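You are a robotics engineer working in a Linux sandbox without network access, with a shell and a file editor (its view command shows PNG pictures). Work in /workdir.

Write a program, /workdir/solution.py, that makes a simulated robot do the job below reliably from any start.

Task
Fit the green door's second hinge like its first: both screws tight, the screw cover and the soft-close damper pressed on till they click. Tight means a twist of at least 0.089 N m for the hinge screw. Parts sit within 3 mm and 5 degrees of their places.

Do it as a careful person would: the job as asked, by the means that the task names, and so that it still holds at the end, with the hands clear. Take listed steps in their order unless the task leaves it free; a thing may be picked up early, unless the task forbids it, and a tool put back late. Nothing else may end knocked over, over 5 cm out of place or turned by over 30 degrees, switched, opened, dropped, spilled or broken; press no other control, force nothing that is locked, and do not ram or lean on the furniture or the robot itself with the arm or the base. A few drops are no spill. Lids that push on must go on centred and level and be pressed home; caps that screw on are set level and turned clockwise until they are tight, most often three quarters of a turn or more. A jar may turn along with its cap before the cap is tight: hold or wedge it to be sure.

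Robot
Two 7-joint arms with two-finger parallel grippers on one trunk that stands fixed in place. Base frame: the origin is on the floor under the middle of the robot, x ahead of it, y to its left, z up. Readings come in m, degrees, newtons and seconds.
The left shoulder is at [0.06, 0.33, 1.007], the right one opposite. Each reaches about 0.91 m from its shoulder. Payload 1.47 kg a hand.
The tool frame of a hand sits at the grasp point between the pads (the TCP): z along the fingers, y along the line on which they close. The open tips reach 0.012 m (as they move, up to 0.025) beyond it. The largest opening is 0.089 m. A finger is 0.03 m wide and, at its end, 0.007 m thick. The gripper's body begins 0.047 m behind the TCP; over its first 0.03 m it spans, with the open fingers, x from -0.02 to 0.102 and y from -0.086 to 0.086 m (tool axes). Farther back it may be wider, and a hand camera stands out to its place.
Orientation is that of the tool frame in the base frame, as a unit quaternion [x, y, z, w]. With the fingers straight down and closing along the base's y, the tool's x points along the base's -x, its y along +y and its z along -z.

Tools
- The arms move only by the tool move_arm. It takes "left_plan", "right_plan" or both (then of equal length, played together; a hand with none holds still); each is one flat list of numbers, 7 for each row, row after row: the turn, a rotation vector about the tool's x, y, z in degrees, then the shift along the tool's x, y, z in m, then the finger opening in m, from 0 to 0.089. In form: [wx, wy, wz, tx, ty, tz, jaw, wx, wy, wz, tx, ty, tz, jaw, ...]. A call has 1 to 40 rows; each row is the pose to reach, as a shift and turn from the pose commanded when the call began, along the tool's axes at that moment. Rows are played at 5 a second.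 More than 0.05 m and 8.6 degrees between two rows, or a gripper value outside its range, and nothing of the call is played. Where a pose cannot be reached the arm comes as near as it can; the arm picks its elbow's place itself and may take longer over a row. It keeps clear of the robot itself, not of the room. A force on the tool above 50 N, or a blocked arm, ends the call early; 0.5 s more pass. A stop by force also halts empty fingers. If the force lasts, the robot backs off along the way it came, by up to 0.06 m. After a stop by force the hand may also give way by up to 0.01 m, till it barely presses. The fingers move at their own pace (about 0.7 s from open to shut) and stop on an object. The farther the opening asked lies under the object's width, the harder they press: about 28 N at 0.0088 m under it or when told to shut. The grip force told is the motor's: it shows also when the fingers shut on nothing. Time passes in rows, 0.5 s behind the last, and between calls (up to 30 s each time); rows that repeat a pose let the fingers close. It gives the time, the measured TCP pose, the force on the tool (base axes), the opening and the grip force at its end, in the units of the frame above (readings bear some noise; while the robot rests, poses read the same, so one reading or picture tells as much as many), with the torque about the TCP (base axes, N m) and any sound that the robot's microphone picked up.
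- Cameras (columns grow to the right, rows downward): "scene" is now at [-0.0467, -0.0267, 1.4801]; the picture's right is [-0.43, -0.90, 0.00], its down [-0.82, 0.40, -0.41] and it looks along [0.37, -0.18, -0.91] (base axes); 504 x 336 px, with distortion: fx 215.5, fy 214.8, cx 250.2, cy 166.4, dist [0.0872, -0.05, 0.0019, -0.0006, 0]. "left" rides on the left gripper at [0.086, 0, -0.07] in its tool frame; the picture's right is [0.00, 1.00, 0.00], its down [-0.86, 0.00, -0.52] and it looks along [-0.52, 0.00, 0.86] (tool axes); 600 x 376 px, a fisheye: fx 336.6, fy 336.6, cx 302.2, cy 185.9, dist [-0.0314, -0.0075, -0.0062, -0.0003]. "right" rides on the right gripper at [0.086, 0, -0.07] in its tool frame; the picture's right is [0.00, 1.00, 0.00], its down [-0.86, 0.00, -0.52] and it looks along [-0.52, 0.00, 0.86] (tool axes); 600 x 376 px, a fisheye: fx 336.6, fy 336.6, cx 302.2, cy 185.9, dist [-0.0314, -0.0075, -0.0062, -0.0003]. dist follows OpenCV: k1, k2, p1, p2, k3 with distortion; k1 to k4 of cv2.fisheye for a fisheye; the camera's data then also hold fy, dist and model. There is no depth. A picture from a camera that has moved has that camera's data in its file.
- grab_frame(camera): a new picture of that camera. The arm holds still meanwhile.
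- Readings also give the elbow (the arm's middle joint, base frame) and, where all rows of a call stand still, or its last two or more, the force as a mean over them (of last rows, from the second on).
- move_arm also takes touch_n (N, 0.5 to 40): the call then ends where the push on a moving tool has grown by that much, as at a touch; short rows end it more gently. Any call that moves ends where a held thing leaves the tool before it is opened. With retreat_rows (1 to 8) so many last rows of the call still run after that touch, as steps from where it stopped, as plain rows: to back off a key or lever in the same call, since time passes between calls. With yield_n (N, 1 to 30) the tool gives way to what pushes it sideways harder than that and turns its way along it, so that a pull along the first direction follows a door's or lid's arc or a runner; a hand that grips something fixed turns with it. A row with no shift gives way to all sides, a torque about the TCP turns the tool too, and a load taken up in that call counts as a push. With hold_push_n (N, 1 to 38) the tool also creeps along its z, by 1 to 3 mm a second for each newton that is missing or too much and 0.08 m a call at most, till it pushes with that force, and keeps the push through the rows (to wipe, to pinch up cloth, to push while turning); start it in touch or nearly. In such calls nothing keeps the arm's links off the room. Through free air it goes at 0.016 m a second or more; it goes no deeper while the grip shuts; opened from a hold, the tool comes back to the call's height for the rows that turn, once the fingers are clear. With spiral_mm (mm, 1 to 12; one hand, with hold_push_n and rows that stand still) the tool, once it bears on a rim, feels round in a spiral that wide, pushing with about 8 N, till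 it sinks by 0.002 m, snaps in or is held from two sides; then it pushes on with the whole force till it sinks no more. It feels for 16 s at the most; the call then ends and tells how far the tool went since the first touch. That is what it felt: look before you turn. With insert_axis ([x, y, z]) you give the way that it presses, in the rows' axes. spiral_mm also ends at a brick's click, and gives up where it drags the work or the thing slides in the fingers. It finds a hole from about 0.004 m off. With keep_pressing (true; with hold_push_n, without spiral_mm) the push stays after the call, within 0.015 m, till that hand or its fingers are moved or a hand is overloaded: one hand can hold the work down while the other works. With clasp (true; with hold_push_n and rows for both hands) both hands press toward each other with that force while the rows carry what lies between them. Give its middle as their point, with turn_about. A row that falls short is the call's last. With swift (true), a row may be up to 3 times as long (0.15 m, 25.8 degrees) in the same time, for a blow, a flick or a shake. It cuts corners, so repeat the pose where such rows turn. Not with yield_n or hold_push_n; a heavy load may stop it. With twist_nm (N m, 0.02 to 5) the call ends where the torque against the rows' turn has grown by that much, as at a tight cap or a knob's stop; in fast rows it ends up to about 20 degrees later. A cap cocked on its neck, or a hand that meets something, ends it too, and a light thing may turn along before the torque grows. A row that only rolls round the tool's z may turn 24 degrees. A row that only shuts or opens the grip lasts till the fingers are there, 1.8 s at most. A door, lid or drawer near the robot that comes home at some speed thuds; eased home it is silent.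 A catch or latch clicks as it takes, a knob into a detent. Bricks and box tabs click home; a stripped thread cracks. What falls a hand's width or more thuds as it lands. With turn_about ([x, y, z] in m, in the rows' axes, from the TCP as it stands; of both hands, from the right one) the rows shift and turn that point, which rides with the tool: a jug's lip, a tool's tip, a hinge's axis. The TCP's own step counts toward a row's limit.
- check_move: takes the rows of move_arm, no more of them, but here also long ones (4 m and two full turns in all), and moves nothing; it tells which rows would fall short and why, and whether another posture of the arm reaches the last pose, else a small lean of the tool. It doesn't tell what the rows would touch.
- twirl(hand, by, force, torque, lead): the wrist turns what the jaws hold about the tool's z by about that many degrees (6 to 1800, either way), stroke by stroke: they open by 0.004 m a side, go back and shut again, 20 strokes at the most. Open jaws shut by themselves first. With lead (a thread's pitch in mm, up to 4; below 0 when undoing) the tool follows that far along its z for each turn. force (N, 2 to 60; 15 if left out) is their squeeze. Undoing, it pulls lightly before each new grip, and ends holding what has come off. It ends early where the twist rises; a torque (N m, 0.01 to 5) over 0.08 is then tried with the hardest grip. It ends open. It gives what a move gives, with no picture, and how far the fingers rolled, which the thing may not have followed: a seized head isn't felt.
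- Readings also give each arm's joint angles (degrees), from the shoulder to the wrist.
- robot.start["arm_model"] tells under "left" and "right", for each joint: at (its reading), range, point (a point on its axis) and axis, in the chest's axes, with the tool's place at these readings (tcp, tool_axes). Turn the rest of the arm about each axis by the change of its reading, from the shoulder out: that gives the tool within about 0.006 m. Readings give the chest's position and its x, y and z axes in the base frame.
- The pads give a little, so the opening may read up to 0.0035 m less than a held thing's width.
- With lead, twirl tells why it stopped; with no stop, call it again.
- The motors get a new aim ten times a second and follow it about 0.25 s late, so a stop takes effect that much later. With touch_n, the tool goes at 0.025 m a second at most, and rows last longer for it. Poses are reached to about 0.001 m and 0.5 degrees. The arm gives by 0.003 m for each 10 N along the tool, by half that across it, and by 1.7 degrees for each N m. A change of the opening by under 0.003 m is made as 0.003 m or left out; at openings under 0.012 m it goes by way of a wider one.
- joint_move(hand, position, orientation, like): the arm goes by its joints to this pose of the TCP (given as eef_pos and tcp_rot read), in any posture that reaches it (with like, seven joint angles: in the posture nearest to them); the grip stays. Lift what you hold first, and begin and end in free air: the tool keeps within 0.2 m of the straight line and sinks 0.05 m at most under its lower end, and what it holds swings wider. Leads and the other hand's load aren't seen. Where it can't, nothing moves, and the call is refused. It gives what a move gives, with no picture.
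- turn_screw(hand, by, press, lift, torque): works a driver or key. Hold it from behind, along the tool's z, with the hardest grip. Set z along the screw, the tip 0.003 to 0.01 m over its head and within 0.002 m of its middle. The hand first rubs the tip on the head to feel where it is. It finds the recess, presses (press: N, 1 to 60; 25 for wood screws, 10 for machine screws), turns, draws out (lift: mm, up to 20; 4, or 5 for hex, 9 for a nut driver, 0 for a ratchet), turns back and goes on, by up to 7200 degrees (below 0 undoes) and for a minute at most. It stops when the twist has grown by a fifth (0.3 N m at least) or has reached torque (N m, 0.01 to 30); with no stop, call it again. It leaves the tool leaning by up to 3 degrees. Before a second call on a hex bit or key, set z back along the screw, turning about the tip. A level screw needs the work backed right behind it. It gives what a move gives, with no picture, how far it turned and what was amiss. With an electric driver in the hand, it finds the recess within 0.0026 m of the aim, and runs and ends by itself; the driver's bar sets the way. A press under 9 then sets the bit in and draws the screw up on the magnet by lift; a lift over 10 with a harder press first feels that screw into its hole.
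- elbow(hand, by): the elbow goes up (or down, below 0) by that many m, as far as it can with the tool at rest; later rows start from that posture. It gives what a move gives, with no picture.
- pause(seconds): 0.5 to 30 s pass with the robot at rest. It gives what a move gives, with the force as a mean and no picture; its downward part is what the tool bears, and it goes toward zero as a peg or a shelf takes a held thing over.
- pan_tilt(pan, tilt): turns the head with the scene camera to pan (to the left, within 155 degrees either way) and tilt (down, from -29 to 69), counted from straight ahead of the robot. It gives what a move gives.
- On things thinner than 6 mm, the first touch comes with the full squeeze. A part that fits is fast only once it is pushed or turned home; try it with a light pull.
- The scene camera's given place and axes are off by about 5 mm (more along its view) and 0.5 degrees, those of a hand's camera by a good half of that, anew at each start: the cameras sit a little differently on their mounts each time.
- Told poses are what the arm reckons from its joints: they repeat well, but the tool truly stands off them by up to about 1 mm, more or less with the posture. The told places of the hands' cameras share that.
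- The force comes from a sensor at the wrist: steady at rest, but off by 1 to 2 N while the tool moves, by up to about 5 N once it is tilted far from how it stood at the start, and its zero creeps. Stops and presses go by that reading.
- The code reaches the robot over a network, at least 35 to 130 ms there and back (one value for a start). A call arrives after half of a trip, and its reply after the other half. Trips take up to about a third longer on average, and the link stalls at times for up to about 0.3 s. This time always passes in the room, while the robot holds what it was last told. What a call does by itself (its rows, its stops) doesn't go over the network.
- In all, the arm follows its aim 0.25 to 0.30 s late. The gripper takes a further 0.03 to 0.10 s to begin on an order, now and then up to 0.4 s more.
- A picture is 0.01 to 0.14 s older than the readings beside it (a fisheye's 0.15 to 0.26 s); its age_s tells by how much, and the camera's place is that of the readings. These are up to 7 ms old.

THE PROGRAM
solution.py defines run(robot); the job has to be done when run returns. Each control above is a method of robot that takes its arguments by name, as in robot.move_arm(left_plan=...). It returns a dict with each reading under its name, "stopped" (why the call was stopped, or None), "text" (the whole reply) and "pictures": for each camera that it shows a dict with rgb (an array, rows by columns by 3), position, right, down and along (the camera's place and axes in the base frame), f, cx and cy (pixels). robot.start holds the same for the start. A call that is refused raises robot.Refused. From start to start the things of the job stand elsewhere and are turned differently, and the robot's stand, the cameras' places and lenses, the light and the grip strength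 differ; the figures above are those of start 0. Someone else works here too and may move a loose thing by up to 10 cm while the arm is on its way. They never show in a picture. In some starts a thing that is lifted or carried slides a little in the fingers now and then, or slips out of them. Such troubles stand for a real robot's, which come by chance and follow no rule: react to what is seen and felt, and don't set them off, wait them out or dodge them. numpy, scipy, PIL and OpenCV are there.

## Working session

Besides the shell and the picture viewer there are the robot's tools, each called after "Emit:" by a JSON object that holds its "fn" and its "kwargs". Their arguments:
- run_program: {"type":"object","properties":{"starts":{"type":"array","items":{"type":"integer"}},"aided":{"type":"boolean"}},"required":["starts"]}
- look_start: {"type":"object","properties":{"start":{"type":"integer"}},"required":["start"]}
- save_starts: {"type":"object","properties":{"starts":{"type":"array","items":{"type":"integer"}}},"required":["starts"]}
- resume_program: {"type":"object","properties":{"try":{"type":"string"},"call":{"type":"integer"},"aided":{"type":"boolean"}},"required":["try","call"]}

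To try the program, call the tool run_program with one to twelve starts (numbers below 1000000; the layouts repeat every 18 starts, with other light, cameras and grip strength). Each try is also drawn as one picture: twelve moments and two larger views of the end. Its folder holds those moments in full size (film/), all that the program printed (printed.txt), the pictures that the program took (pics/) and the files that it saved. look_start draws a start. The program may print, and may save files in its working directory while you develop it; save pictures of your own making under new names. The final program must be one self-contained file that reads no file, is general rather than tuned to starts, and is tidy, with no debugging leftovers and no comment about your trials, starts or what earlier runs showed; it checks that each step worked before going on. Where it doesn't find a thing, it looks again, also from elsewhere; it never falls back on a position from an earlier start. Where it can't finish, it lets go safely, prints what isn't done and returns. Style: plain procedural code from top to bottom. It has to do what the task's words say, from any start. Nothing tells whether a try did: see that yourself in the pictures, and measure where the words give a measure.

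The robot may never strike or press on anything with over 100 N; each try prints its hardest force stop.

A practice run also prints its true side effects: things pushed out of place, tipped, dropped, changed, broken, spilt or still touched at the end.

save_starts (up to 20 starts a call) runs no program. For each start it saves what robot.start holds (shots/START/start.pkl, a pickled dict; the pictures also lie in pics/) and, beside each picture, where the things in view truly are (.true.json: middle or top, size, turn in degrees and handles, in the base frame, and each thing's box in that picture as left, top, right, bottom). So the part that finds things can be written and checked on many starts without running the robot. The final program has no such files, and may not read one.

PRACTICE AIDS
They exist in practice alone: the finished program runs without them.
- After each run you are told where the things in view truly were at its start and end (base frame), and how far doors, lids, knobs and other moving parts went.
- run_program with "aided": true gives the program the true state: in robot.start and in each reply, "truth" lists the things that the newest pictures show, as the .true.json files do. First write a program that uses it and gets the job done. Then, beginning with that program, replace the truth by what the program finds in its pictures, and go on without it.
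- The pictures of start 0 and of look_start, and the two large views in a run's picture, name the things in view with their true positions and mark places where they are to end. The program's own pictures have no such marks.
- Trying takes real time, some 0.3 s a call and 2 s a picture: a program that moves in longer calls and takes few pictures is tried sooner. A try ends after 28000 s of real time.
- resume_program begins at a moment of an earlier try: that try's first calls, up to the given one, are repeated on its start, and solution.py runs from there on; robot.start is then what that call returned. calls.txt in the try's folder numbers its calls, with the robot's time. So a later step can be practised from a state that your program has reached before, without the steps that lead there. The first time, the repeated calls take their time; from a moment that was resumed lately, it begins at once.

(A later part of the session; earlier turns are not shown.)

```bash
cd /workdir; cat src/20_fit.py src/25_models.py
```

```text
# ---------------------------------------------------------------- edge models and their fit to pictures

def line(start, end, weight=1.0, spacing=1.5):
    """Samples along a straight edge given in mm: rows of point, direction and weight."""
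    start, end = np.array(start, float), np.array(end, float)
    count = max(2, int(round(np.linalg.norm(end - start) / spacing)))
    points = start + (end - start) * ((np.arange(count) + 0.5) / count)[:, None]
    return np.c_[points * MM, np.tile(unit(end - start), (count, 1)), np.full(count, weight)]


def arc(centre, radius, first=0, last=360, weight=1.0, axis=2, spacing=1.5):
    count = max(10, int(round(np.radians(last - first) * radius / spacing)))
    a = np.radians(first + (last - first) * (np.arange(count) + 0.5) / count)
    ring = np.roll(np.c_[np.cos(a), np.sin(a), 0 * a], axis + 1, axis=1)
    along = np.roll(np.c_[-np.sin(a), np.cos(a), 0 * a], axis + 1, axis=1)
    return np.c_[(np.array(centre, float) + radius * ring) * MM, along, np.full(count, weight)]


def rectangle(x0, x1, y0, y1, z, weight=1.0, spacing=1.5):
    return np.vstack([line((x0 + 0.8, y, z), (x1 - 0.8, y, z), weight, spacing) for y in (y0, y1)]
                     + [line((x, y0 + 0.8, z), (x, y1 - 0.8, z), weight, spacing) for x in (x0, x1)])


def box_edges(x0, x1, y0, y1, z0, z1, spacing=1.5):
    posts = [line((x, y, z0 + 0.8), (x, y, z1 - 0.8), 0.5, spacing) for x in (x0, x1) for y in (y0, y1)]
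    return np.vstack([rectangle(x0, x1, y0, y1, z1, 1.0, spacing), rectangle(x0, x1, y0, y1, z0, 0.5, spacing)] + posts)


def model(edges, solids=(), rods=()):
    """Edges, the boxes that can hide them (x0, x1, y0, y1, z0, z1) and round rods (start, end, radius), all in mm."""
    boxes = np.array(solids, float).reshape(-1, 3, 2).transpose(0, 2, 1) * MM
    return {"edges": np.vstack([np.zeros((0, 7)), *edges]), "boxes": boxes, "rods": rods}


def outline(shape, eye):
    """The edge samples that a model shows to an eye (model axes), with the outlines of its rods."""
    parts = [shape["edges"]]
    for start, end, radius in shape["rods"]:
        start, end = np.array(start, float), np.array(end, float)
        aside = unit(np.cross(end - start, eye / MM - (start + end) / 2)) * radius
        parts += [line(start + side * aside, end + side * aside, spacing=1.0) for side in (1, -1)]
    edges = np.vstack(parts)
    end_on = np.abs((unit(eye - edges[:, :3]) * edges[:, 3:6]).sum(1)) > 0.94
    return edges[~hidden_by(grown(shape["boxes"], -0.0003), edges[:, :3], eye) & ~end_on]


def screens(view, shape):
    """What may hide a model in a view, as (boxes, pose): the fingers, what they hold and the other known things."""
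    things = list(STATE["things"].items()) + [(name, view["tool"] @ grip) for name, grip in view["held"]]
    return [(grown(finger_boxes(view["jaw"]), 0.0008), view["tool"])] + [
        (grown(SHAPES[name]["boxes"], -0.0005), pose) for name, pose in things if SHAPES[name] is not shape and name != "keep off"]


def visible_edges(shape, pose, view):
    eye = lens_pose(view)[:3, 3]
    edges = outline(shape, apply(inv(pose), eye))
    points = apply(pose, edges[:, :3])
    shown = inside_picture(view, project(view, points))
    for boxes, place in screens(view, shape) if shape is not FINGERS else ():
        shown &= ~hidden_by(boxes, apply(inv(place), points), apply(inv(place), eye))
    return edges[shown]


def nearest_edges(view, pixels, along, normals, reach):
    """For each sample: how far across (px) the best picture edge lies, and how clear it is (0 to 1)."""
    steps = np.arange(-reach - 1.5, reach + 1.51, 0.5)
    spots = pixels[:, None] + steps[None, :, None] * normals[:, None]
    profile = sum(sample(view["tone"], spots + s * along[:, None]) for s in (-1.2, 0.0, 1.2)) / 3
    slope = np.linalg.norm(profile[:, 2:] - profile[:, :-2], axis=2)
    middle, steps = slope[:, 1:-1], steps[2:-2]
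    level = np.linalg.norm(profile[:, 2:-2], axis=2) + 25.0
    clear = 1 - np.exp(-np.maximum(middle - view["noise"], 0) / level / 0.05)
    peaks = (middle >= slope[:, :-2]) & (middle > slope[:, 2:])
    best = (peaks * (clear + 0.1 * middle / level) * np.exp(-0.5 * (steps / (0.8 * reach)) ** 2)).argmax(1)
    row = np.arange(len(best))
    before, top, after = slope[row, best], slope[row, best + 1], slope[row, best + 2]
    fine = np.clip(0.25 * (before - after) / np.minimum(before - 2 * top + after, -1e-6), -0.25, 0.25)
    return steps[best] + fine, (clear * peaks)[row, best]


def edge_terms(shape, pose, view, reach):
    """For each visible sample: how its pixel moves across the edge as the model moves in the camera's axes (six
    columns), how far off the picture's edge lies, how clear that is, and the sample's weight."""
    edges, in_lens = visible_edges(shape, pose, view), inv(lens_pose(view)) @ pose
    if len(edges) < 4:
        return np.zeros((0, 9))
    points = apply(in_lens, edges[:, :3])
    pixels = to_pixels(view, points)
    along = unit(to_pixels(view, apply(in_lens, edges[:, :3] + 0.0005 * edges[:, 3:6])) - pixels)
    normals = np.c_[-along[:, 1], along[:, 0]]
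    slopes = np.stack([((to_pixels(view, points + step) - pixels) * normals).sum(1) for step in 1e-5 * np.eye(3)], 1) / 1e-5
    return np.c_[slopes, np.cross(points, slopes), np.c_[nearest_edges(view, pixels, along, normals, reach)], edges[:, 6]]


def in_own_axes(terms, in_lens):
    """The six columns of edge_terms for motions along and about the model's own axes."""
    rotation, place = in_lens[:3, :3], in_lens[:3, 3]
    return np.c_[terms[:, :3] @ rotation, (terms[:, 3:6] - np.cross(place, terms[:, :3])) @ rotation]


def best_step(slopes, terms, reach, gone, freedom):
    """The robust least-squares step, held back by each motion's freedom, and the share of edges that then agree."""
    gaps, clears, weights = terms[:, 6:].T
    hold = (np.maximum(freedom, 1e-4) * np.tile(np.repeat([MM, np.pi / 180], 3), len(gone) // 6)) ** -2.0
    step = np.zeros(len(gone))
    for _ in range(5):
        trust = 0.5 * weights * clears / (1 + ((gaps - slopes @ step) / (0.35 * reach)) ** 2) ** 1.5
        step = np.linalg.solve(slopes.T @ (slopes * trust[:, None]) + np.diag(hold), slopes.T @ (trust * gaps) - gone * hold)
    return step, float((weights * clears * np.exp(-0.5 * ((gaps - slopes @ step) / 0.7) ** 2)).sum() / (weights.sum() + 3.0))


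def fit_pose(shape, views, pose, freedom, reaches=(5, 4, 3, 2, 1.5, 1.5)):
    """Pulls a model onto the pictures' edges. `freedom` is how far each of its six motions may plausibly go
    (mm and degrees, model axes). Returns the pose and the share of its edges that the pictures confirm."""
    first, share = pose, 0.0
    for reach in reaches:
        terms = [edge_terms(shape, pose, view, reach) for view in views]
        slopes = np.vstack([in_own_axes(t, inv(lens_pose(view)) @ pose) for t, view in zip(terms, views)])
        step, share = best_step(slopes, np.vstack(terms), reach, as_six(inv(first) @ pose), freedom)
        pose = pose @ nudge(step)
    return pose, share


def calibrate(views, door, reaches):
    """Finds how the cameras sit on the hands, from the open fingers and, if given, the door. Returns the door's pose."""
    first, freedom = door, [4, 4, 4, 0.4, 0.4, 0.4] * 2 + [20, 20, 3, 0.05, 0.05, 3]
    for reach in reaches:
        terms, slopes = [], []
        for view in views:
            column = 6 * HANDS.index(view["hand"])
            for shape, pose in ((FINGERS, view["tool"]), (DOOR, door)):
                if pose is not None:
                    terms.append(edge_terms(shape, pose, view, reach))
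                    slopes.append(np.zeros((len(terms[-1]), 18)))
                    slopes[-1][:, column:column + 6] = -terms[-1][:, :6]
                    slopes[-1][:, 12:] = in_own_axes(terms[-1], inv(lens_pose(view)) @ pose) * (shape is DOOR)
        gone = [as_six(inv(NOMINAL_MOUNT) @ STATE["mount"][hand]) for hand in HANDS]
        gone.append(np.zeros(6) if door is None else as_six(inv(first) @ door))
        step, _ = best_step(np.vstack(slopes), np.vstack(terms), reach, np.concatenate(gone), freedom)
        STATE["mount"] = {hand: STATE["mount"][hand] @ nudge(step[6 * k:6 * k + 6]) for k, hand in enumerate(HANDS)}
        door = None if door is None else door @ nudge(step[12:])
    return door


def make_view(picture, hand, tool, jaw, held=()):
    view = {key: picture[key] for key in ("rgb", "f", "fy", "cx", "cy", "dist")}
    tone = cv2.GaussianBlur(picture["rgb"].astype(np.float32), (0, 0), 0.6)
    grain = np.linalg.norm(tone[:, 1:] - tone[:, :-1], axis=2)
    view.update(hand=hand, tool=tool, jaw=jaw, held=held, tone=tone, noise=1.2 * float(np.median(grain)))
    return view


# ---------------------------------------------------------------- the parts (mm)

NOMINAL_MOUNT = shift(0.086, 0.0, -0.07) @ turn("y", -31.15) @ turn("z", 90)

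# Hinge: origin in the middle of the cup, level with the flange's underside; x toward the screws, the arm at -x.
HINGE = model(
    [box_edges(-71.4, -20.3, -8, 8, 8.6, 20.95), rectangle(-49.6, -37.55, -3.5, 3.5, 20.95), arc((-61.56, 0, 20.95), 3, weight=0.3),
     arc((0, 0, 2), 18.9, 90, 270), line((-4.5, -4.2, 10.85), (-4.5, 4.2, 10.85), 0.5), line((-0.4, -8.4, 2), (-0.4, 8.4, 2), 0.5)]
    + [edge for s in (1, -1) for edge in (
        line((17.9, s * 5, 2), (17.9, s * 30, 2)), line((2.2, s * 31, 2), (17.1, s * 31, 2)), line((1.4, s * 19.5, 2), (1.4, s * 30.2, 2)),
        arc((9.5, s * 22.5, 2), 2.9), line((-19.8, s * 5.2, 10.85), (-5.5, s * 5.2, 10.85), 0.5), line((-14, s * 8.4, 2), (-0.9, s * 8.4, 2), 0.5))],
    [(-71.4, -20.3, -8, 8, 8.6, 20.95), (-26, -4.5, -5.2, 5.2, 3.5, 10.85), (1.4, 17.9, -31, 31, 0, 2),
     (-13.3, 13.3, -13.3, 13.3, -11.5, 2), (-17, 17, -8, 8, -11.5, 2), (-8, 8, -17, 17, -11.5, 2)])

# Damper: origin under the middle of its body, level with the skirts' lower ends; x along the plunger.
DAMPER = model(
    [box_edges(-15.16, 15.16, -10.58, 10.58, 9.9, 21.33), arc((28.14, 0, 15.6), 4.5, axis=0, weight=0.5)]
    + [line((-13.5, s * 10.63, 0), (13.5, s * 10.63, 0), 0.5) for s in (1, -1)]
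    + [line((a * 14.26, s * w, 0.8), (a * 14.26, s * w, 8.4), 0.5) for s in (1, -1) for a in (1, -1) for w in (10.63, 8.45)],
    [(-15.16, 15.16, -10.58, 10.58, 9.9, 21.33), (-14.26, 14.26, 8.45, 10.63, 0, 11), (-14.26, 14.26, -10.63, -8.45, 0, 11),
     (14, 28.14, -3.4, 3.4, 12.2, 19)], [((16.2, 0, 15.6), (27.1, 0, 15.6), 4.5)])

# Cover: origin in the middle of its underside, long side along y.
COVER = model([box_edges(-8.1, 8.1, -30.7, 30.7, 0, 9.9)], [(-8.1, 8.1, -30.7, 30.7, 0, 9.9)])

# Screw: origin under the head, x toward the point.
SCREW = model(
    [arc((0, 0, 0), 4.5, axis=0, weight=0.7, spacing=1), arc((-4, 0, 0), 3.6, axis=0, weight=0.5, spacing=1),
     arc((12, 0, 0), 2.07, axis=0, weight=0.5, spacing=1)],
    [(-4, 0, -3.4, 3.4, -3.4, 3.4), (0, 12, -1.7, 1.7, -1.7, 1.7)], [((0.5, 0, 0), (11.7, 0, 0), 2.3), ((-3, 0, 0), (0, 0, 0), 4.5)])


# Door: origin in the middle of the empty bore on the top face, x away from the hinge edge, the first hinge at y = 160.
CLAMPS = [(90.5, 150.5, -94, -64, -22, 6), (90.5, 150.5, 224, 254, -22, 6)]
DOOR = model(
    [rectangle(-22.5, 180.5, -68, 228, 0, 0.5, spacing=4), arc((0, 0, 0), 17.3, weight=1.5)]
    + [arc((9.5, s * 22.5, 0), 2.3, weight=2) for s in (1, -1)] + [rectangle(*c[:4], c[5], 0.5, spacing=4) for c in CLAMPS],
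    [(-22.5, 180.5, -68, 228, -22, 0), (-25, 183, -70.5, 230.5, -22, -18)])
DOOR_FITTINGS = model([], [(-71.4, -20, 152, 168, 8.6, 21), (-56.2, -12.9, 149.4, 170.6, 11.9, 33.3),
                           (-20, 17.6, 141, 179, 0, 11), (1.4, 17.6, 129, 191, 0, 11.7)] + CLAMPS)

# The two wooden holders on the bench: origin in the middle of the top face.
RACK = model([rectangle(-14, 14, -40, 40, 0)] + [arc((0, s * 20, 0), 2.55) for s in (1, -1)], [(-14, 14, -40, 40, -16, 0)])
CUP_BLOCK = model([rectangle(-28, 28, -32, 32, 0), arc((0, 0, 0), 17.85)], [(-28, 28, -32, 32, -18, 0)])

# The wide open fingers in the tool frame.
FINGERS = model([edge for s in (1, -1) for edge in (
    line((-10, s * 44.6, 11), (10, s * 44.6, 11), 0.4), line((-15, s * 44.72, 5), (-15, s * 44.72, -24), 0.4),
    line((16, s * 51.3, 7), (16, s * 51.3, -1), 0.4), line((9, s * 57.45, -3), (9, s * 57.45, -12), 0.4),
    line((15, s * 47.3, 10.86), (15, s * 50.8, 10.86), 0.4))])

# Driver: origin at the bit's tip, z up the shaft, the way bar along x. Its block: origin in the middle of the top face.
DRIVER = model(
    [edge for a in (1, -1) for edge in (
        line((a * 18.4, -15, 220.3), (a * 18.4, 15, 220.3), 0.5, 4), line((-15, a * 18.4, 220.3), (15, a * 18.4, 220.3), 0.5, 4),
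        *(line((-12, a * 20.95, z), (12, a * 20.95, z)) for z in (126, 190)),
        *(line((x, a * 20.95, 127), (x, a * 20.95, 189), 0.7) for x in (13, -13)),
        *(line((a * 1.5, b * 2.1, 220.3), (a * 1.5, b * 5.7, 220.3), 1, 0.7) for b in (1, -1)),
        *(line((b * 2.1, a * 1.5, 220.3), (b * 5.7, a * 1.5, 220.3), 1, 0.7) for b in (1, -1)))],
    [(-20.7, 20.7, -20.7, 20.7, 109, 220), (-13, 13, -13, 13, 86, 109), (-32, 32, -4, 4, 98, 107), (-3, 3, -3, 3, 0, 86)])
TOOL_BLOCK = model([box_edges(-35, 35, -52.5, 52.5, -70, 0, spacing=3)], [(-35, 35, -52.5, 52.5, -70, 0)])

# Room to keep off, in the door's axes: the leaflet behind the door and the label feeder beside it.
KEEP_OFF = model([], [(185, 400, -210, 310, -22, 245), (-22, 112, 348, 432, -22, 42)])

# The gripper's body, its camera and the wrist in the tool frame.
HAND_BODY = model([], [(-38, 38, -56, 56, -170, -50), (30, 110, -22, 22, -125, -55), (-58, 0, -20, 20, -135, -88),
                       (-50, 50, -50, 50, -240, -170)])

SHAPES = {"door": DOOR, "fittings": DOOR_FITTINGS, "keep off": KEEP_OFF, "rack": RACK, "cup block": CUP_BLOCK,
          "tool block": TOOL_BLOCK, "driver": DRIVER, "hinge": HINGE, "damper": DAMPER, "cover": COVER,
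          "first screw": SCREW, "second screw": SCREW}
SCREWS = ("first screw", "second screw")
LOOSE_PARTS = ("hinge", "damper", "cover") + SCREWS

# The parts' places in the hinge's axes.
SEATS = {"hinge": np.eye(4), "cover": shift(0.0095, 0, 0.00175), "damper": shift(-0.041, 0, 0.0119)}
HOLES = [shift(0.0095, side * 0.0225, 0.002) @ turn("y", 90) for side in (-1, 1)]
```

```bash
cd /workdir; cat src/30_search.py src/40_motion.py
```

```text
# ---------------------------------------------------------------- searching the pictures

def open_pixels(view, shape, above):
    """A picture that is 1 where the view is free of the fingers and of the known things that rise above a height."""
    free = np.zeros(view["rgb"].shape[:2], np.uint8)
    free[3:-3, 3:-3] = 1
    for boxes, pose in screens(view, shape):
        if top_of({"boxes": boxes}, pose) > above:
            for box in grown(boxes, 0.001):
                pixels = project(view, apply(pose, box_points(box, 0.02)))
                cv2.fillConvexPoly(free, cv2.convexHull(pixels.round().astype(np.int32)), 0)
    return cv2.erode(free, np.ones((5, 5), np.uint8)).astype(np.float32)


def around(place, reach):
    return place[0] - reach, place[0] + reach, place[1] - reach, place[1] + reach


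def level_grid(area, cell, height):
    xs, ys = np.arange(area[0], area[1], cell), np.arange(area[2], area[3], cell)
    return np.stack(np.meshgrid(xs, ys, [height], indexing="ij"), -1)[:, :, 0]


def from_above(view, grid, cell):
    """The picture laid out on a level grid, smoothed to the grid's fineness, and the pixels that it came from."""
    pixels = project(view, grid)
    coarse = 0.45 * cell * view["f"] / max(lens_pose(view)[2, 3] - grid[0, 0, 2], 0.03)
    return sample(cv2.GaussianBlur(view["tone"], (0, 0), coarse), pixels), pixels


def edge_maps(views, masks, grid, cell):
    """For eight directions: how clearly the views agree on an edge that runs that way at each spot of a level grid."""
    total, seen = np.zeros((8,) + grid.shape[:2], np.float32), np.full(grid.shape[:2], 0.5, np.float32)
    for view, mask in zip(views, masks):
        image, pixels = from_above(view, grid, cell)
        free, level = sample(mask, pixels), np.linalg.norm(image, axis=2) + 25.0
        a, b = cv2.Sobel(image, -1, 0, 1, scale=0.125), cv2.Sobel(image, -1, 1, 0, scale=0.125)
        aa, ab, bb = ((p * q).sum(2) / level ** 2 for p, q in ((a, a), (a, b), (b, b)))
        across = [np.sqrt(np.maximum(aa * np.sin(t) ** 2 - ab * np.sin(2 * t) + bb * np.cos(t) ** 2, 0))
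                  for t in np.arange(8, dtype=np.float32) * np.float32(np.pi / 8)]
        for k in range(8):
            strength = 1 - np.exp(-np.maximum(across[k] - 1.2 * across[k - 4] - 0.006, 0) / 0.035)
            total[k] += free * cv2.dilate(strength, cv2.getStructuringElement(cv2.MORPH_CROSS, (3, 3)))
        seen += free
    return total / seen


def top_edges(shape, rest, count=90):
    """Up to `count` samples of the edges that a model in this resting pose shows from above, in the bench's axes."""
    edges = outline(shape, apply(inv(rest), rest[:3, 3] + [0, 0, 5.0]))
    edges = np.c_[apply(rest, edges[:, :3]), edges[:, 3:6] @ rest[:3, :3].T, edges[:, 6]]
    edges = edges[(edges[:, 6] >= 0.5) & (np.abs(edges[:, 5]) < 0.6)]
    return edges[np.unique(np.linspace(0, len(edges) - 1, count).astype(int))]


def search(shape, rests, views, area, cell, turns, count=4):
    """Tries a model at every spot of an area, in each resting pose and turn. Returns the likeliest poses."""
    top, storey, maps = top_of(shape, rests[0]), 3 * cell, {}
    masks = [open_pixels(view, shape, top) for view in views]
    size = level_grid(area, cell, top).shape[:2]
    best, choice, tried = np.zeros(size, np.float32), np.zeros(size, int), []
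    for rest in rests:
        edges = top_edges(shape, rest)
        middle = (edges[:, :3].max(0) + edges[:, :3].min(0)) / 2 * [1, 1, 0]
        levels = np.round((edges[:, 2] - top) / storey).astype(int)
        for level in set(levels) - set(maps):
            maps[level] = edge_maps(views, masks, level_grid(area, cell, top + level * storey), cell)
        rim = int(np.linalg.norm(edges[:, :2] - middle[:2], axis=1).max() / cell) + 2
        padded = {level: np.pad(maps[level], ((0, 0), (rim, rim), (rim, rim))) for level in set(levels)}
        for degrees in turns:
            spin = turn("z", degrees) @ shift(*-middle)
            offsets = np.round(apply(spin, edges[:, :3])[:, :2] / cell).astype(int) + rim
            bins = np.round((np.degrees(np.arctan2(edges[:, 4], edges[:, 3])) + degrees) / 22.5).astype(int) % 8
            score = np.zeros(size, np.float32)
            for (i, j), level, k in zip(offsets, levels, bins):
                score += padded[level][k, i:i + size[0], j:j + size[1]]
            score /= len(edges)
            choice[score > best] = len(tried)
            best = np.maximum(best, score)
            tried.append(spin @ rest)
    peaks = np.argwhere((best == ndimage.maximum_filter(best, 5)) & (best > 0.05))
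    peaks = peaks[np.argsort(-best[tuple(peaks.T)])[:count]]
    return [shift(area[0] + i * cell, area[2] + j * cell) @ tried[choice[i, j]] for i, j in peaks]


def specks(views, area, height, count=8):
    """The spots of a level where most views show something small on a plain ground, the strongest first."""
    grid, layers = level_grid(area, MM, height), []
    for view in views:
        image, pixels = from_above(view, grid, MM)
        ground = cv2.medianBlur(image.astype(np.uint8), 21).astype(np.float32)
        odd = np.linalg.norm(image - ground, axis=2) / (np.linalg.norm(ground, axis=2) + 25.0)
        free = sample(open_pixels(view, None, height), pixels)
        share = cv2.GaussianBlur(free, (0, 0), 2.5)
        layers.append(np.where(share > 0.6, cv2.GaussianBlur(odd * free, (0, 0), 2.5) / np.maximum(share, 0.6), np.inf))
    layers = np.sort(layers, axis=0)
    seen = np.isfinite(layers).sum(0)
    strength = np.where(seen > 1, np.take_along_axis(layers, (seen // 3)[None], 0)[0], 0.0)
    peaks = np.argwhere((strength == ndimage.maximum_filter(strength, 17)) & (strength > 0.03))
    spots = grid[tuple(peaks[np.argsort(-strength[tuple(peaks.T)])].T)]
    return [spot for spot in spots if room_at(spot[None], columns=False) > 0.002][:count]


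def resting_poses(name, floor):
    """How a thing can lie on a level at this height."""
    if name == "hinge":
        tilts = np.radians([19, 9, -1, -12])
        return [shift(z=floor + 0.0115 * np.cos(t) + 0.0175 * abs(np.sin(t))) @ turn("y", -np.degrees(t)) for t in tilts]
    if name in SCREWS:
        return [shift(z=floor + 0.0041) @ turn("y", 12.5)]
    return [shift(z=floor - SHAPES[name]["boxes"][:, 0, 2].min())]


def best_fit(shape, views, guesses, freedom, reaches=(5, 4, 3, 2, 1.5, 1.5)):
    fits = [fit_pose(shape, views, guess, freedom, reaches) for guess in guesses]
    return max(fits, key=lambda fit: fit[1], default=(np.eye(4), 0.0))


def locate(name, views, area, floor):
    """The best pose of a thing that lies on this level within the area, and the share of edges that confirm it."""
    shape, rests = SHAPES[name], resting_poses(name, floor)
    if name in SCREWS:
        guesses = search(shape, rests, views, area, 0.0006, range(0, 360, 12), 3)
        guesses += [turn_about(guess, [0.004, 0, 0], 180) for guess in guesses]
        return best_fit(shape, views, guesses, (2, 2, 0.5, 0.1, 0.7, 10), (3, 2, 1.5, 1.5))
    guesses = search(shape, rests, views, area, 0.0015, range(0, 360 if name in ("hinge", "damper") else 180, 4))
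    if name == "damper":
        guesses += [guess @ turn("z", 180) for guess in guesses[:2]]
    return best_fit(shape, views, guesses, (3, 3, 3, 6, 6, 4) if name == "hinge" else (3, 3, 0.7, 0.5, 0.5, 4))


def turn_about(pose, point, degrees):
    """The pose turned about the vertical through one of its own points."""
    centre = apply(pose, point)
    return shift(*centre) @ turn("z", degrees) @ shift(*-centre) @ pose

# ---------------------------------------------------------------- moving the arms

def note(reply):
    STATE["reading"] = reply
    return reply


def tool_pose(hand):
    reading = STATE["reading"]
    return frame(reading[hand + "_eef_pos"], Rotation.from_quat(reading[hand + "_tcp_rot"]).as_matrix())


def opening(hand):
    return float(STATE["reading"][hand + "_gripper_width"])


def facing_of(pose):
    """The heading that the camera's side has once the tool's lean is taken out."""
    lean = Rotation.align_vectors([[0, 0, -1.0]], [pose[:3, 2]])[0]
    return heading(lean.apply(pose[:3, 0]))


def twist_of(hand, pose):
    """About what the last joint has to give for this pose: 0 with the camera facing away from the shoulder."""
    wrist = apply(pose, [0, 0, -0.22])
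    return wrap(heading(wrist - SHOULDER[hand]) - facing_of(pose))


def swing(hand, start, end):
    """The turn about the vertical from one pose to the other that keeps the last joint off its end stops."""
    bearings = [heading(apply(pose, [0, 0, -0.22]) - SHOULDER[hand]) for pose in (start, end)]
    return wrap(bearings[1] - bearings[0]) - (twist_of(hand, end) - twist_of(hand, start))


def between(hand, start, end, stride=0.04, degrees=8.0):
    """Evenly spaced poses from start (left out) to end."""
    spin = swing(hand, start, end)
    if abs(wrap(spin)) < 30 and np.linalg.norm(end[:3, 3] - start[:3, 3]) < 0.05 and abs(spin) > 320:
        spin = wrap(spin)
    lean = Rotation.from_matrix((inv(turn("z", spin) @ start) @ end)[:3, :3]).as_rotvec()
    way = end[:3, 3] - start[:3, 3]
    count = int(np.ceil(max(1, np.linalg.norm(way) / stride, (abs(spin) + np.degrees(np.linalg.norm(lean))) / degrees)))
    return [frame(start[:3, 3] + t * way, (turn("z", t * spin) @ start @ nudge(np.r_[0, 0, 0, t * lean]))[:3, :3])
            for t in np.arange(1, count + 1) / count]


def rows_for(hand, poses, jaw):
    start, rows = inv(tool_pose(hand)), []
    for pose in poses:
        step = start @ pose
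        rows += [*Rotation.from_matrix(step[:3, :3]).as_rotvec(degrees=True), *step[:3, 3], jaw]
    return [float(value) for value in rows]


def play(robot, hand, poses, jaw=None, **options):
    """Sends the hand through these poses. Returns the last reply."""
    if jaw is not None:
        STATE["jaw"][hand] = float(np.clip(jaw, 0.0, OPEN))
    for first in range(0, len(poses), 38):
        plan = {hand + "_plan": rows_for(hand, poses[first:first + 38], STATE["jaw"][hand])}
        if note(robot.move_arm(**plan, **options))["stopped"]:
            break
    return STATE["reading"]


def miss(hand, goal):
    error = inv(goal) @ tool_pose(hand)
    return np.linalg.norm(error[:3, 3]), angle_of(error)


def move(robot, hand, *stops, jaw=None, stride=0.04, rest=1, **options):
    """Moves in straight legs through the stops. Tells whether the hand got there."""
    poses = [tool_pose(hand)]
    for stop in stops:
        poses += between(hand, poses[-1], stop, stride)
    reply = play(robot, hand, poses[1:] + poses[-1:] * rest, jaw, **options)
    distance, angle = miss(hand, stops[-1])
    return not reply["stopped"] and distance < 0.004 and angle < 2.0


def set_jaw(robot, hand, jaw):
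    play(robot, hand, [tool_pose(hand)] * 2, jaw)
    return opening(hand)


def look(robot, hand):
    picture = robot.grab_frame(camera=hand)["pictures"][hand]
    return make_view(picture, hand, tool_pose(hand), opening(hand), [STATE["held"][hand]] if hand in STATE["held"] else [])


def take_posture(robot, hand, pose):
    """Goes by the joints, high above the bench, into the plain elbow-up posture."""
    sign = 1 if hand == "right" else -1
    like = [sign * heading(pose[:3, 3] - SHOULDER[hand]), -20, 0, 120, 0, 75, sign * twist_of(hand, pose)]
    note(robot.joint_move(hand=hand, position=pose[:3, 3].tolist(), like=[float(v) for v in like],
                          orientation=Rotation.from_matrix(pose[:3, :3]).as_quat().tolist()))
```

```bash
cd /workdir; cat src/50_world.py src/60_pick.py
```

```text
# ---------------------------------------------------------------- keeping clear of things

def room_at(points, things=None, columns=True):
    """The least distance from the points to the known things. With `columns` the space under a thing counts as taken."""
    room = 0.1
    for name, pose in (STATE["things"] if things is None else things).items():
        boxes, local = SHAPES[name]["boxes"].copy(), apply(inv(pose), points)
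        if columns and pose[2, 2] > 0.7:
            boxes[:, 0, 2] = -1.0
        near = ((local > boxes[:, 0].min(0) - room) & (local < boxes[:, 1].max(0) + room)).all(1)
        room = min(room, box_distance(boxes, local[near]).min(initial=room))
    return room


def hand_points(*jaws, held=None):
    """Points over the fingers at these openings, over the gripper's body with 8 mm to spare, and over a held thing."""
    points = [box_points(box, 0.008 if k > 3 else 0.005) for jaw in jaws for k, box in enumerate(finger_boxes(jaw))]
    points += [box_points(box, 0.022) for box in grown(HAND_BODY["boxes"], 0.008)]
    if held:
        points += [apply(held[1], box_points(box, 0.008)) for box in SHAPES[held[0]]["boxes"]]
    return np.vstack(points)


def at_height(pose, height):
    return shift(z=height - pose[2, 3]) @ pose


def arrive(robot, hand, *stops, **options):
    """Moves through free air; anything but a clean arrival is a setback."""
    if not move(robot, hand, *stops, **options):
        raise Setback(f"the {hand} hand did not get there: {STATE['reading']['stopped'] or 'out of reach'}")


def travel(robot, hand, goal, jaw=None):
    """Lifts the hand as far as the things on the way need, takes it across and lowers it to the goal."""
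    start, points = tool_pose(hand), hand_points(opening(hand), jaw or opening(hand), held=STATE["held"].get(hand))
    needed = min(0.012, max(room_at(apply(start, points)), room_at(apply(goal, points))) - 0.002)
    for height in np.arange(max(start[2, 3], goal[2, 3]), 1.2, 0.012):
        over = [at_height(start, height), at_height(goal, height)]
        if all(room_at(apply(pose, points)) > max(needed, 0.003) for pose in between(hand, *over, stride=0.02)):
            break
    if height > start[2, 3] + 0.001 and jaw is not None:
        arrive(robot, hand, over[0])
    arrive(robot, hand, *[pose for pose in over if height > min(start[2, 3], goal[2, 3]) + 0.001], goal, jaw=jaw, rest=2)


def parking(hand):
    side = np.sign(SHOULDER[hand][1])
    return upright((0.25, side * 0.52, 1.1), side * 45)


def park(robot, hand):
    if miss(hand, parking(hand))[0] > 0.02:
        travel(robot, hand, parking(hand))


def give_way_to(robot, hand):
    park(robot, HANDS[1 - HANDS.index(hand)])


def strain(hand, tool):
    """A cost for how awkward a tool pose is for an arm; infinite where it is out of its easy range."""
    outward = unit((tool[:3, 3] - SHOULDER[hand]) * [1, 1, 0])
    wrist = apply(tool, [0, 0, -0.247]) - 0.076 * outward - SHOULDER[hand]
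    span, twist, lean = np.linalg.norm(wrist), abs(twist_of(hand, tool)), np.degrees(np.arcsin(tool[:3, 2] @ outward))
    if not 0.13 < span < 0.625 or twist > 158 or lean > 20 or tilt_of(tool) > 30:
        return np.inf
    return (twist / 130) ** 4 + (span / 0.56) ** 8 + (0.17 / span) ** 6 + (tilt_of(tool) / 20) ** 2


# ---------------------------------------------------------------- finding the things

# Stops for pictures (hand, x, y, facing): in the base frame, from the driver, and from the door's bore.
HIGH_LOOKS = (("left", 0.40, 0.16, 0), ("left", 0.40, 0.0, -90),
              ("right", 0.40, -0.26, 0), ("right", 0.40, -0.06, 90), ("right", 0.34, -0.18, 155))
DRIVER_LOOKS = (("right", -0.10, 0.04, 150), ("right", -0.02, 0.09, 90), ("right", -0.03, 0.0, 0))
LOW_LOOKS = (("right", -0.11, -0.13, 155), ("right", -0.11, 0.10, 180), ("left", -0.11, -0.06, 180), ("left", -0.11, 0.20, -165))
FURTHER_LOOKS = (("right", -0.10, -0.21, 20), ("right", -0.07, -0.05, 90), ("right", -0.07, 0.06, 0), ("right", 0.04, 0.03, 120),
                 ("left", -0.06, 0.10, -90), ("left", -0.07, 0.26, 0), ("left", -0.08, 0.30, 90), ("left", 0.04, 0.12, -120))


def look_round(robot, looks, origin, height):
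    """Takes a picture from each stop (hand, x, y, facing) that is clear and can be reached."""
    views = []
    for hand, x, y, facing in looks:
        stop = upright((origin[0] + x, origin[1] + y, height), facing)
        while room_at(apply(stop, hand_points(OPEN))) < 0.015:
            stop = shift(z=0.02) @ stop
        give_way_to(robot, hand)
        try:
            travel(robot, hand, stop, OPEN)
        except Setback as setback:
            print(setback)
        views.append(look(robot, hand))
    return views


def bench_area():
    x, y = STATE["things"]["door"][:2, 3]
    return x - 0.203, x + 0.18, y - 0.266, y + 0.38


def set_door(door):
    STATE["things"].update({"door": door, "fittings": door, "keep off": door})
    STATE["bench"] = door[2, 3] - 0.022


def colour_share(views, points, channel):
    """For each point, the share of the views that show it strongly red (0), green (1) or blue (2)."""
    votes, seen = np.zeros(points.shape[:-1]), np.full(points.shape[:-1], 0.5)
    for view in views:
        pixels = project(view, points)
        colour = sample(view["tone"], pixels)
        votes += inside_picture(view, pixels) & (colour[..., channel] > 1.3 * np.delete(colour, channel, -1).max(-1) + 8)
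        seen += inside_picture(view, pixels)
    return votes / seen


def find_driver(robot, views):
    """Finds the blue driver in these views, looks at it from nearer by and measures it and its block."""
    things, bench = STATE["things"], STATE["bench"]
    things.pop("driver", None), things.pop("tool block", None)
    grids = np.array([level_grid((0.25, 0.7, -0.48, 0.45), 0.004, bench + height) for height in (0.13, 0.16, 0.19, 0.215)])
    blue = cv2.GaussianBlur(colour_share(views, grids, 2).mean(0), (0, 0), 3)
    spot = grids[0].reshape(-1, 3)[blue.argmax()]
    views = views + look_round(robot, DRIVER_LOOKS, spot, 1.05)
    guesses = search(DRIVER, [shift(z=bench + 0.006)], views, around(spot, 0.03), 0.001, range(-45, 45, 5), 3)
    driver, share = best_fit(DRIVER, views, [guess @ turn("z", a) for guess in guesses for a in (0, 90)], (2, 2, 1, 0.7, 0.7, 6))
    if share > SURE:
        ends = apply(driver, [[[side * x, 0, 0.105] for x in (0.022, 0.025, 0.028)] for side in (-1, 1)])
        things["driver"] = driver @ turn("z", 180 * colour_share(views, ends, 0).mean(1).argmax())
        guesses = [shift(*driver[:2, 3], bench + 0.07) @ turn("z", heading(driver[:3, 0]) + a) for a in (0, -7, 7, -14, 14)]
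        things["tool block"] = best_fit(TOOL_BLOCK, views, guesses, (1, 1, 0.5, 0.2, 0.2, 4))[0]
        print("driver", round(share, 2), colour_share(views, ends, 0).mean(1), show(things["driver"]), show(things["tool block"]))


def find_screws(views, floor):
    """The screws that lie on a level and are not yet known, as (pose, share), the surest first."""
    found = []
    for spot in specks(views, bench_area(), floor + 0.003):
        pose, share = locate(SCREWS[0], views, around(spot, 0.015), floor)
        others = [fit[0][:3, 3] for fit in found] + STATE["false screws"]
        if share > SURE and room_at(apply(pose, [[-0.003, 0, 0], [0.004, 0, 0], [0.011, 0, 0]]), columns=False) > 0.001 \
                and all(np.linalg.norm(pose[:3, 3] - other) > 0.007 for other in others):
            found.append((pose, share))
    return sorted(found, key=lambda fit: -fit[1])


def find_parts(robot, names, views=()):
    """Searches the bench, then the door's face, for these things; with more and more views where some are missing."""
    things, views = STATE["things"], list(views)
    for name in names:
        things.pop(name, None)
    for looks, height in (((), 0), (LOW_LOOKS, 0.92), (FURTHER_LOOKS, 0.90), (FURTHER_LOOKS, 1.0)):
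        views += look_round(robot, looks, things["door"][:2, 3], height)
        for floor in (STATE["bench"], things["door"][2, 3]) if views else ():
            for name in [name for name in names if name not in things]:
                fits = find_screws(views, floor) if name in SCREWS else [locate(name, views, bench_area(), floor)]
                if fits and fits[0][1] > SURE:
                    things[name] = fits[0][0]
        if all(name in things for name in names):
            return
    raise Setback("not to be seen: " + ", ".join(name for name in names if name not in things))


def survey(robot):
    """Finds the door, the driver and all parts, and calibrates the hands' cameras on the way."""
    for hand in HANDS:
        move(robot, hand, at_height(tool_pose(hand), 1.11), jaw=OPEN)
        take_posture(robot, hand, parking(hand))
    views = []
    for aside in (0.0, -0.1, 0.1):
        views += look_round(robot, HIGH_LOOKS, (0.0, aside), 1.05)
        calibrate(views, None, (20, 14, 10, 7, 4, 2))
        guess = search(DOOR, [shift(z=0.762)], views, (0.2, 0.8, -0.45, 0.45), 0.002, range(-40, 41, 2), 1)[0]
        door = calibrate(views, guess, (10, 7, 5, 3, 2, 1.5))
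        if fit_pose(DOOR, views, door, [1] * 6, (1.5,))[1] > 0.5:
            set_door(door)
            find_driver(robot, views)
        if "driver" in STATE["things"]:
            views += look_round(robot, LOW_LOOKS, door[:2, 3], 0.92)
            set_door(calibrate(views, door, (4, 3, 2, 1.5, 1.5)))
            return find_parts(robot, ("rack", "cup block") + LOOSE_PARTS, views)
    raise Setback("the door or the driver is not to be seen")


# ---------------------------------------------------------------- picking parts up and laying them down

def pinch(tips, spin, lean, width):
    """A tool pose in a part's axes: the middle of the finger tips at `tips` (mm), closed on this width (mm)."""
    return shift(*np.multiply(tips, MM)) @ turn("z", spin) @ FLIP @ turn("y", lean) @ shift(z=-tip_reach(width * MM))


def grips(name):
    """The ways to take a part: (tool pose in its axes, width in mm, cost, whether the part can be fitted from it)."""
    if name == "hinge":
        return [(pinch((x, 0, z), spin, lean, 16), 16, abs(x + 38) / 15 + abs(z - 6) / 6 + spin / 200, True)
                for x in (-38, -46, -56) for z in (6, 10.5) for spin in (0, 180) for lean in (0, 9, -9)]
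    if name == "damper":
        return ([(pinch((x, 0, z), spin, lean, 21.2), 21.2, abs(x) / 8 + (z - 8) / 8 + spin / 400, True)
                 for x in (0, -7, 7) for z in (8, 13) for spin in (0, 180) for lean in (0, 12, -12)]
                + [(pinch((6.5, y, 8), spin, 0, 43.3), 43.3, 1 + abs(y) / 10, False) for y in (0, -10, 10) for spin in (90, -90)])
    if name == "cover":
        return ([(pinch((x, 0, 2), spin, 0, 61.4), 61.4, abs(x) / 6, True) for x in (0, -4, 4, -8, 8) for spin in (0, 180)]
                + [(pinch((0, y, 2 + abs(lean) / 4), spin, lean, 16.2), 16.2, abs(y) / 25, False)
                   for y in (0, -12, 12, -24, 24, -34, 34) for spin in (90, -90) for lean in (0, 12, -12)])
    level = turn("y", -12.5)
    return ([(level @ pinch((x, 0, -4.1), spin, 0, 5), 4.6 if x > 15 else 9, abs(x - 18.5) / 30, (x, spin) == (18.5, 180))
             for x in (18.5, 9, 2, -5, -12) for spin in (0, 180)]
            + [(level @ pinch((4, y, -4.1), spin, 0, 16), 16.5, 3 + abs(y) / 10, False) for y in (0, -6, 6, -11, 11) for spin in (90, -90)])


def seats_of(name):
    """The poses in which a part is to end; the cover may face either way."""
    if name in SCREWS:
        return []
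    seat = STATE["things"]["door"] @ SEATS[name]
    return [seat, seat @ turn("z", 180)] if name == "cover" else [seat]


def grip_options(name, pose, things):
    """The grips that the hands can take on a part lying so among these things, the best first."""
    options, floor = [], STATE["bench"] + (-0.001 if name in SCREWS else 0.001)
    for grip, width, cost, fits in grips(name):
        tool = pose @ grip
        costs = {hand: cost + strain(hand, tool) for hand in HANDS}
        if min(costs.values()) == np.inf:
            continue
        for play_mm in (9.4, 5) if name in SCREWS else (14, 7):
            jaw = max((width + play_mm) * MM, 0.0125)
            points = apply(tool, hand_points(jaw, width * MM))
            room = room_at(points, things)
            if room < 0.001 or points[:, 2].min() < floor:
                continue
            for hand in HANDS:
                then = min((strain(hand, seat @ grip) for seat in seats_of(name)), default=0.0 if hand == "left" else np.inf)
                final = fits and then < np.inf
                total = costs[hand] + (then if final else 8.0) + 0.004 / room + 4 / play_mm
                if total < np.inf:
                    options.append({"cost": total, "hand": hand, "grip": grip, "tool": tool, "jaw": jaw, "width": width * MM, "final": final})
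    return sorted(options, key=lambda option: option["cost"])


def others_than(name):
    return {other: pose for other, pose in STATE["things"].items() if other != name}


def choose_grip(name, before=None):
    """The best grip on a part as it lies now; the one chosen before is kept unless another is clearly better."""
    options = grip_options(name, STATE["things"][name], others_than(name))
    if not options:
        raise Setback(f"there is no room to take the {name}")
    same = [option for option in options if before and option["hand"] == before["hand"]
            and angle_of(inv(option["tool"]) @ before["tool"]) < 30 and option["cost"] < options[0]["cost"] + 1.5]
    return (same or options)[0]


def approach(robot, name):
    """Brings a hand to just above a part, looking at the part on the way. Returns the grip to take."""
    things, choice = STATE["things"], None
    for _ in range(4):
        choice, views = choose_grip(name, choice), []
        hand, start = choice["hand"], things[name]
        give_way_to(robot, hand)
        for lift in (0.075, 0.03):
            travel(robot, hand, shift(z=lift) @ choice["tool"], choice["jaw"])
            views.append(look(robot, hand))
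            floor = things["door"][2, 3] if lies_on_door(start) else STATE["bench"]
            pose, share = locate(name, views[-1:], around(start[:3, 3], 0.03 if name in SCREWS else 0.085), floor)
            print(name, "seen", round(share, 2), show(pose))
            if share < SURE:
                STATE["false screws"] += [start[:3, 3]] if name in SCREWS else []
                find_parts(robot, [name])
                break
            things[name] = pose
            before, choice = choice, choose_grip(name, choice)
            if choice["hand"] != hand or angle_of(inv(choice["tool"]) @ before["tool"]) > 30:
                break
        else:
            return choice
    raise Setback(f"the {name} does not hold still")


def lies_on_door(pose):
    local = apply(inv(STATE["things"]["door"]), pose[:3, 3])
    return local[2] > -0.004 and (local[:2] > DOOR["boxes"][0, 0, :2]).all() and (local[:2] < DOOR["boxes"][0, 1, :2]).all()


def feel_down(robot, hand, goal, touch, beyond=0.002):
    """Goes down to a little beyond the goal or to the first touch. Returns how high above the goal the hand ends."""
    for _ in range(2):
        height = tool_pose(hand)[2, 3]
        move(robot, hand, shift(z=-beyond) @ goal, stride=0.004, touch_n=touch)
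        left = tool_pose(hand)[2, 3] - goal[2, 3]
        if left < 0.001 or height - tool_pose(hand)[2, 3] < 0.001:
            break
    return left


def check_hold(hand, width):
    if abs(opening(hand) - width) > 0.003:
        raise Setback(f"the {hand} hand does not hold the {STATE['held'][hand][0]}")


def take(robot, name):
    """Picks a part up. Returns the grip."""
    choice = approach(robot, name)
    hand, tool = choice["hand"], choice["tool"]
    arrive(robot, hand, shift(z=0.02) @ tool, jaw=choice["jaw"])
    if feel_down(robot, hand, tool, 2.5, 0.003 if name in SCREWS else 0.0) > 0.002:
        arrive(robot, hand, shift(z=0.04) @ tool)
        raise Setback(f"the fingers met something on their way to the {name}")
    set_jaw(robot, hand, 0.0)
    grip = inv(choice["grip"])
    STATE["held"][hand] = (name, grip)
    del STATE["things"][name]
    check_hold(hand, choice["width"])
    arrive(robot, hand, shift(z=0.012) @ tool_pose(hand))
    check_hold(hand, choice["width"])
    return choice


def let_go(robot, hand, play=0.012, lift=0.035):
    """Opens a little and lifts the hand off what it held."""
    name, grip = STATE["held"].pop(hand)
    pose = tool_pose(hand) @ grip
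    set_jaw(robot, hand, opening(hand) + play)
    STATE["things"][name] = pose
    arrive(robot, hand, shift(z=lift) @ tool_pose(hand))


def with_hinge_fitted(things):
    """The things as they will stand once the hinge is in its bore."""
    return {**things, "hinge": STATE["things"]["door"]}


def lay_down(robot, hand):
    """Lays the held part in an open spot in front of the door, turned so that it is easy to take for fitting."""
    name, grip = STATE["held"][hand]
    door, here = STATE["things"]["door"], tool_pose(hand)[:3, 3]
    crowd = [STATE["things"], with_hinge_fitted(STATE["things"])]
    rest = resting_poses(name, STATE["bench"])[0]
    centre = shift(*-apply(rest, SHAPES[name]["boxes"].mean((0, 1))) * [1, 1, 0])
    spots = [apply(door, [x, y, -0.02]) for x in np.arange(-0.15, -0.06, 0.015) for y in np.arange(-0.14, 0.3, 0.015)]
    spots.sort(key=lambda spot: 0.03 * np.linalg.norm(spot - here) - min(0.06, *(room_at(spot[None], things) for things in crowd)))
    for spot in spots[:12]:
        poses = [shift(*spot[:2]) @ turn("z", degrees) @ centre @ rest for degrees in range(0, 360, 30)]
        points = hand_points(opening(hand) + 0.012, held=(name, grip))
        rated = [(strain(hand, pose @ inv(grip)) + options[0]["cost"], k) for k, pose in enumerate(poses)
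                 if strain(hand, pose @ inv(grip)) < np.inf and room_at(apply(pose @ inv(grip), points)) > 0.005
                 for options in [grip_options(name, pose, crowd[name != "hinge"])] if options and options[0]["final"]]
        if rated:
            tool = poses[min(rated)[1]] @ inv(grip)
            travel(robot, hand, shift(z=0.012) @ tool)
            feel_down(robot, hand, tool, 2.5, 0.004)
            return let_go(robot, hand)
    raise Setback(f"there is no open spot for the {name}")


def fetch(robot, name):
    """Picks a part up with a grip from which it can be fitted, laying it elsewhere first if need be. Returns the hand."""
    for _ in range(3):
        choice = take(robot, name)
        if choice["final"]:
            return choice["hand"]
        lay_down(robot, choice["hand"])
    raise Setback(f"the {name} cannot be taken the right way")
```

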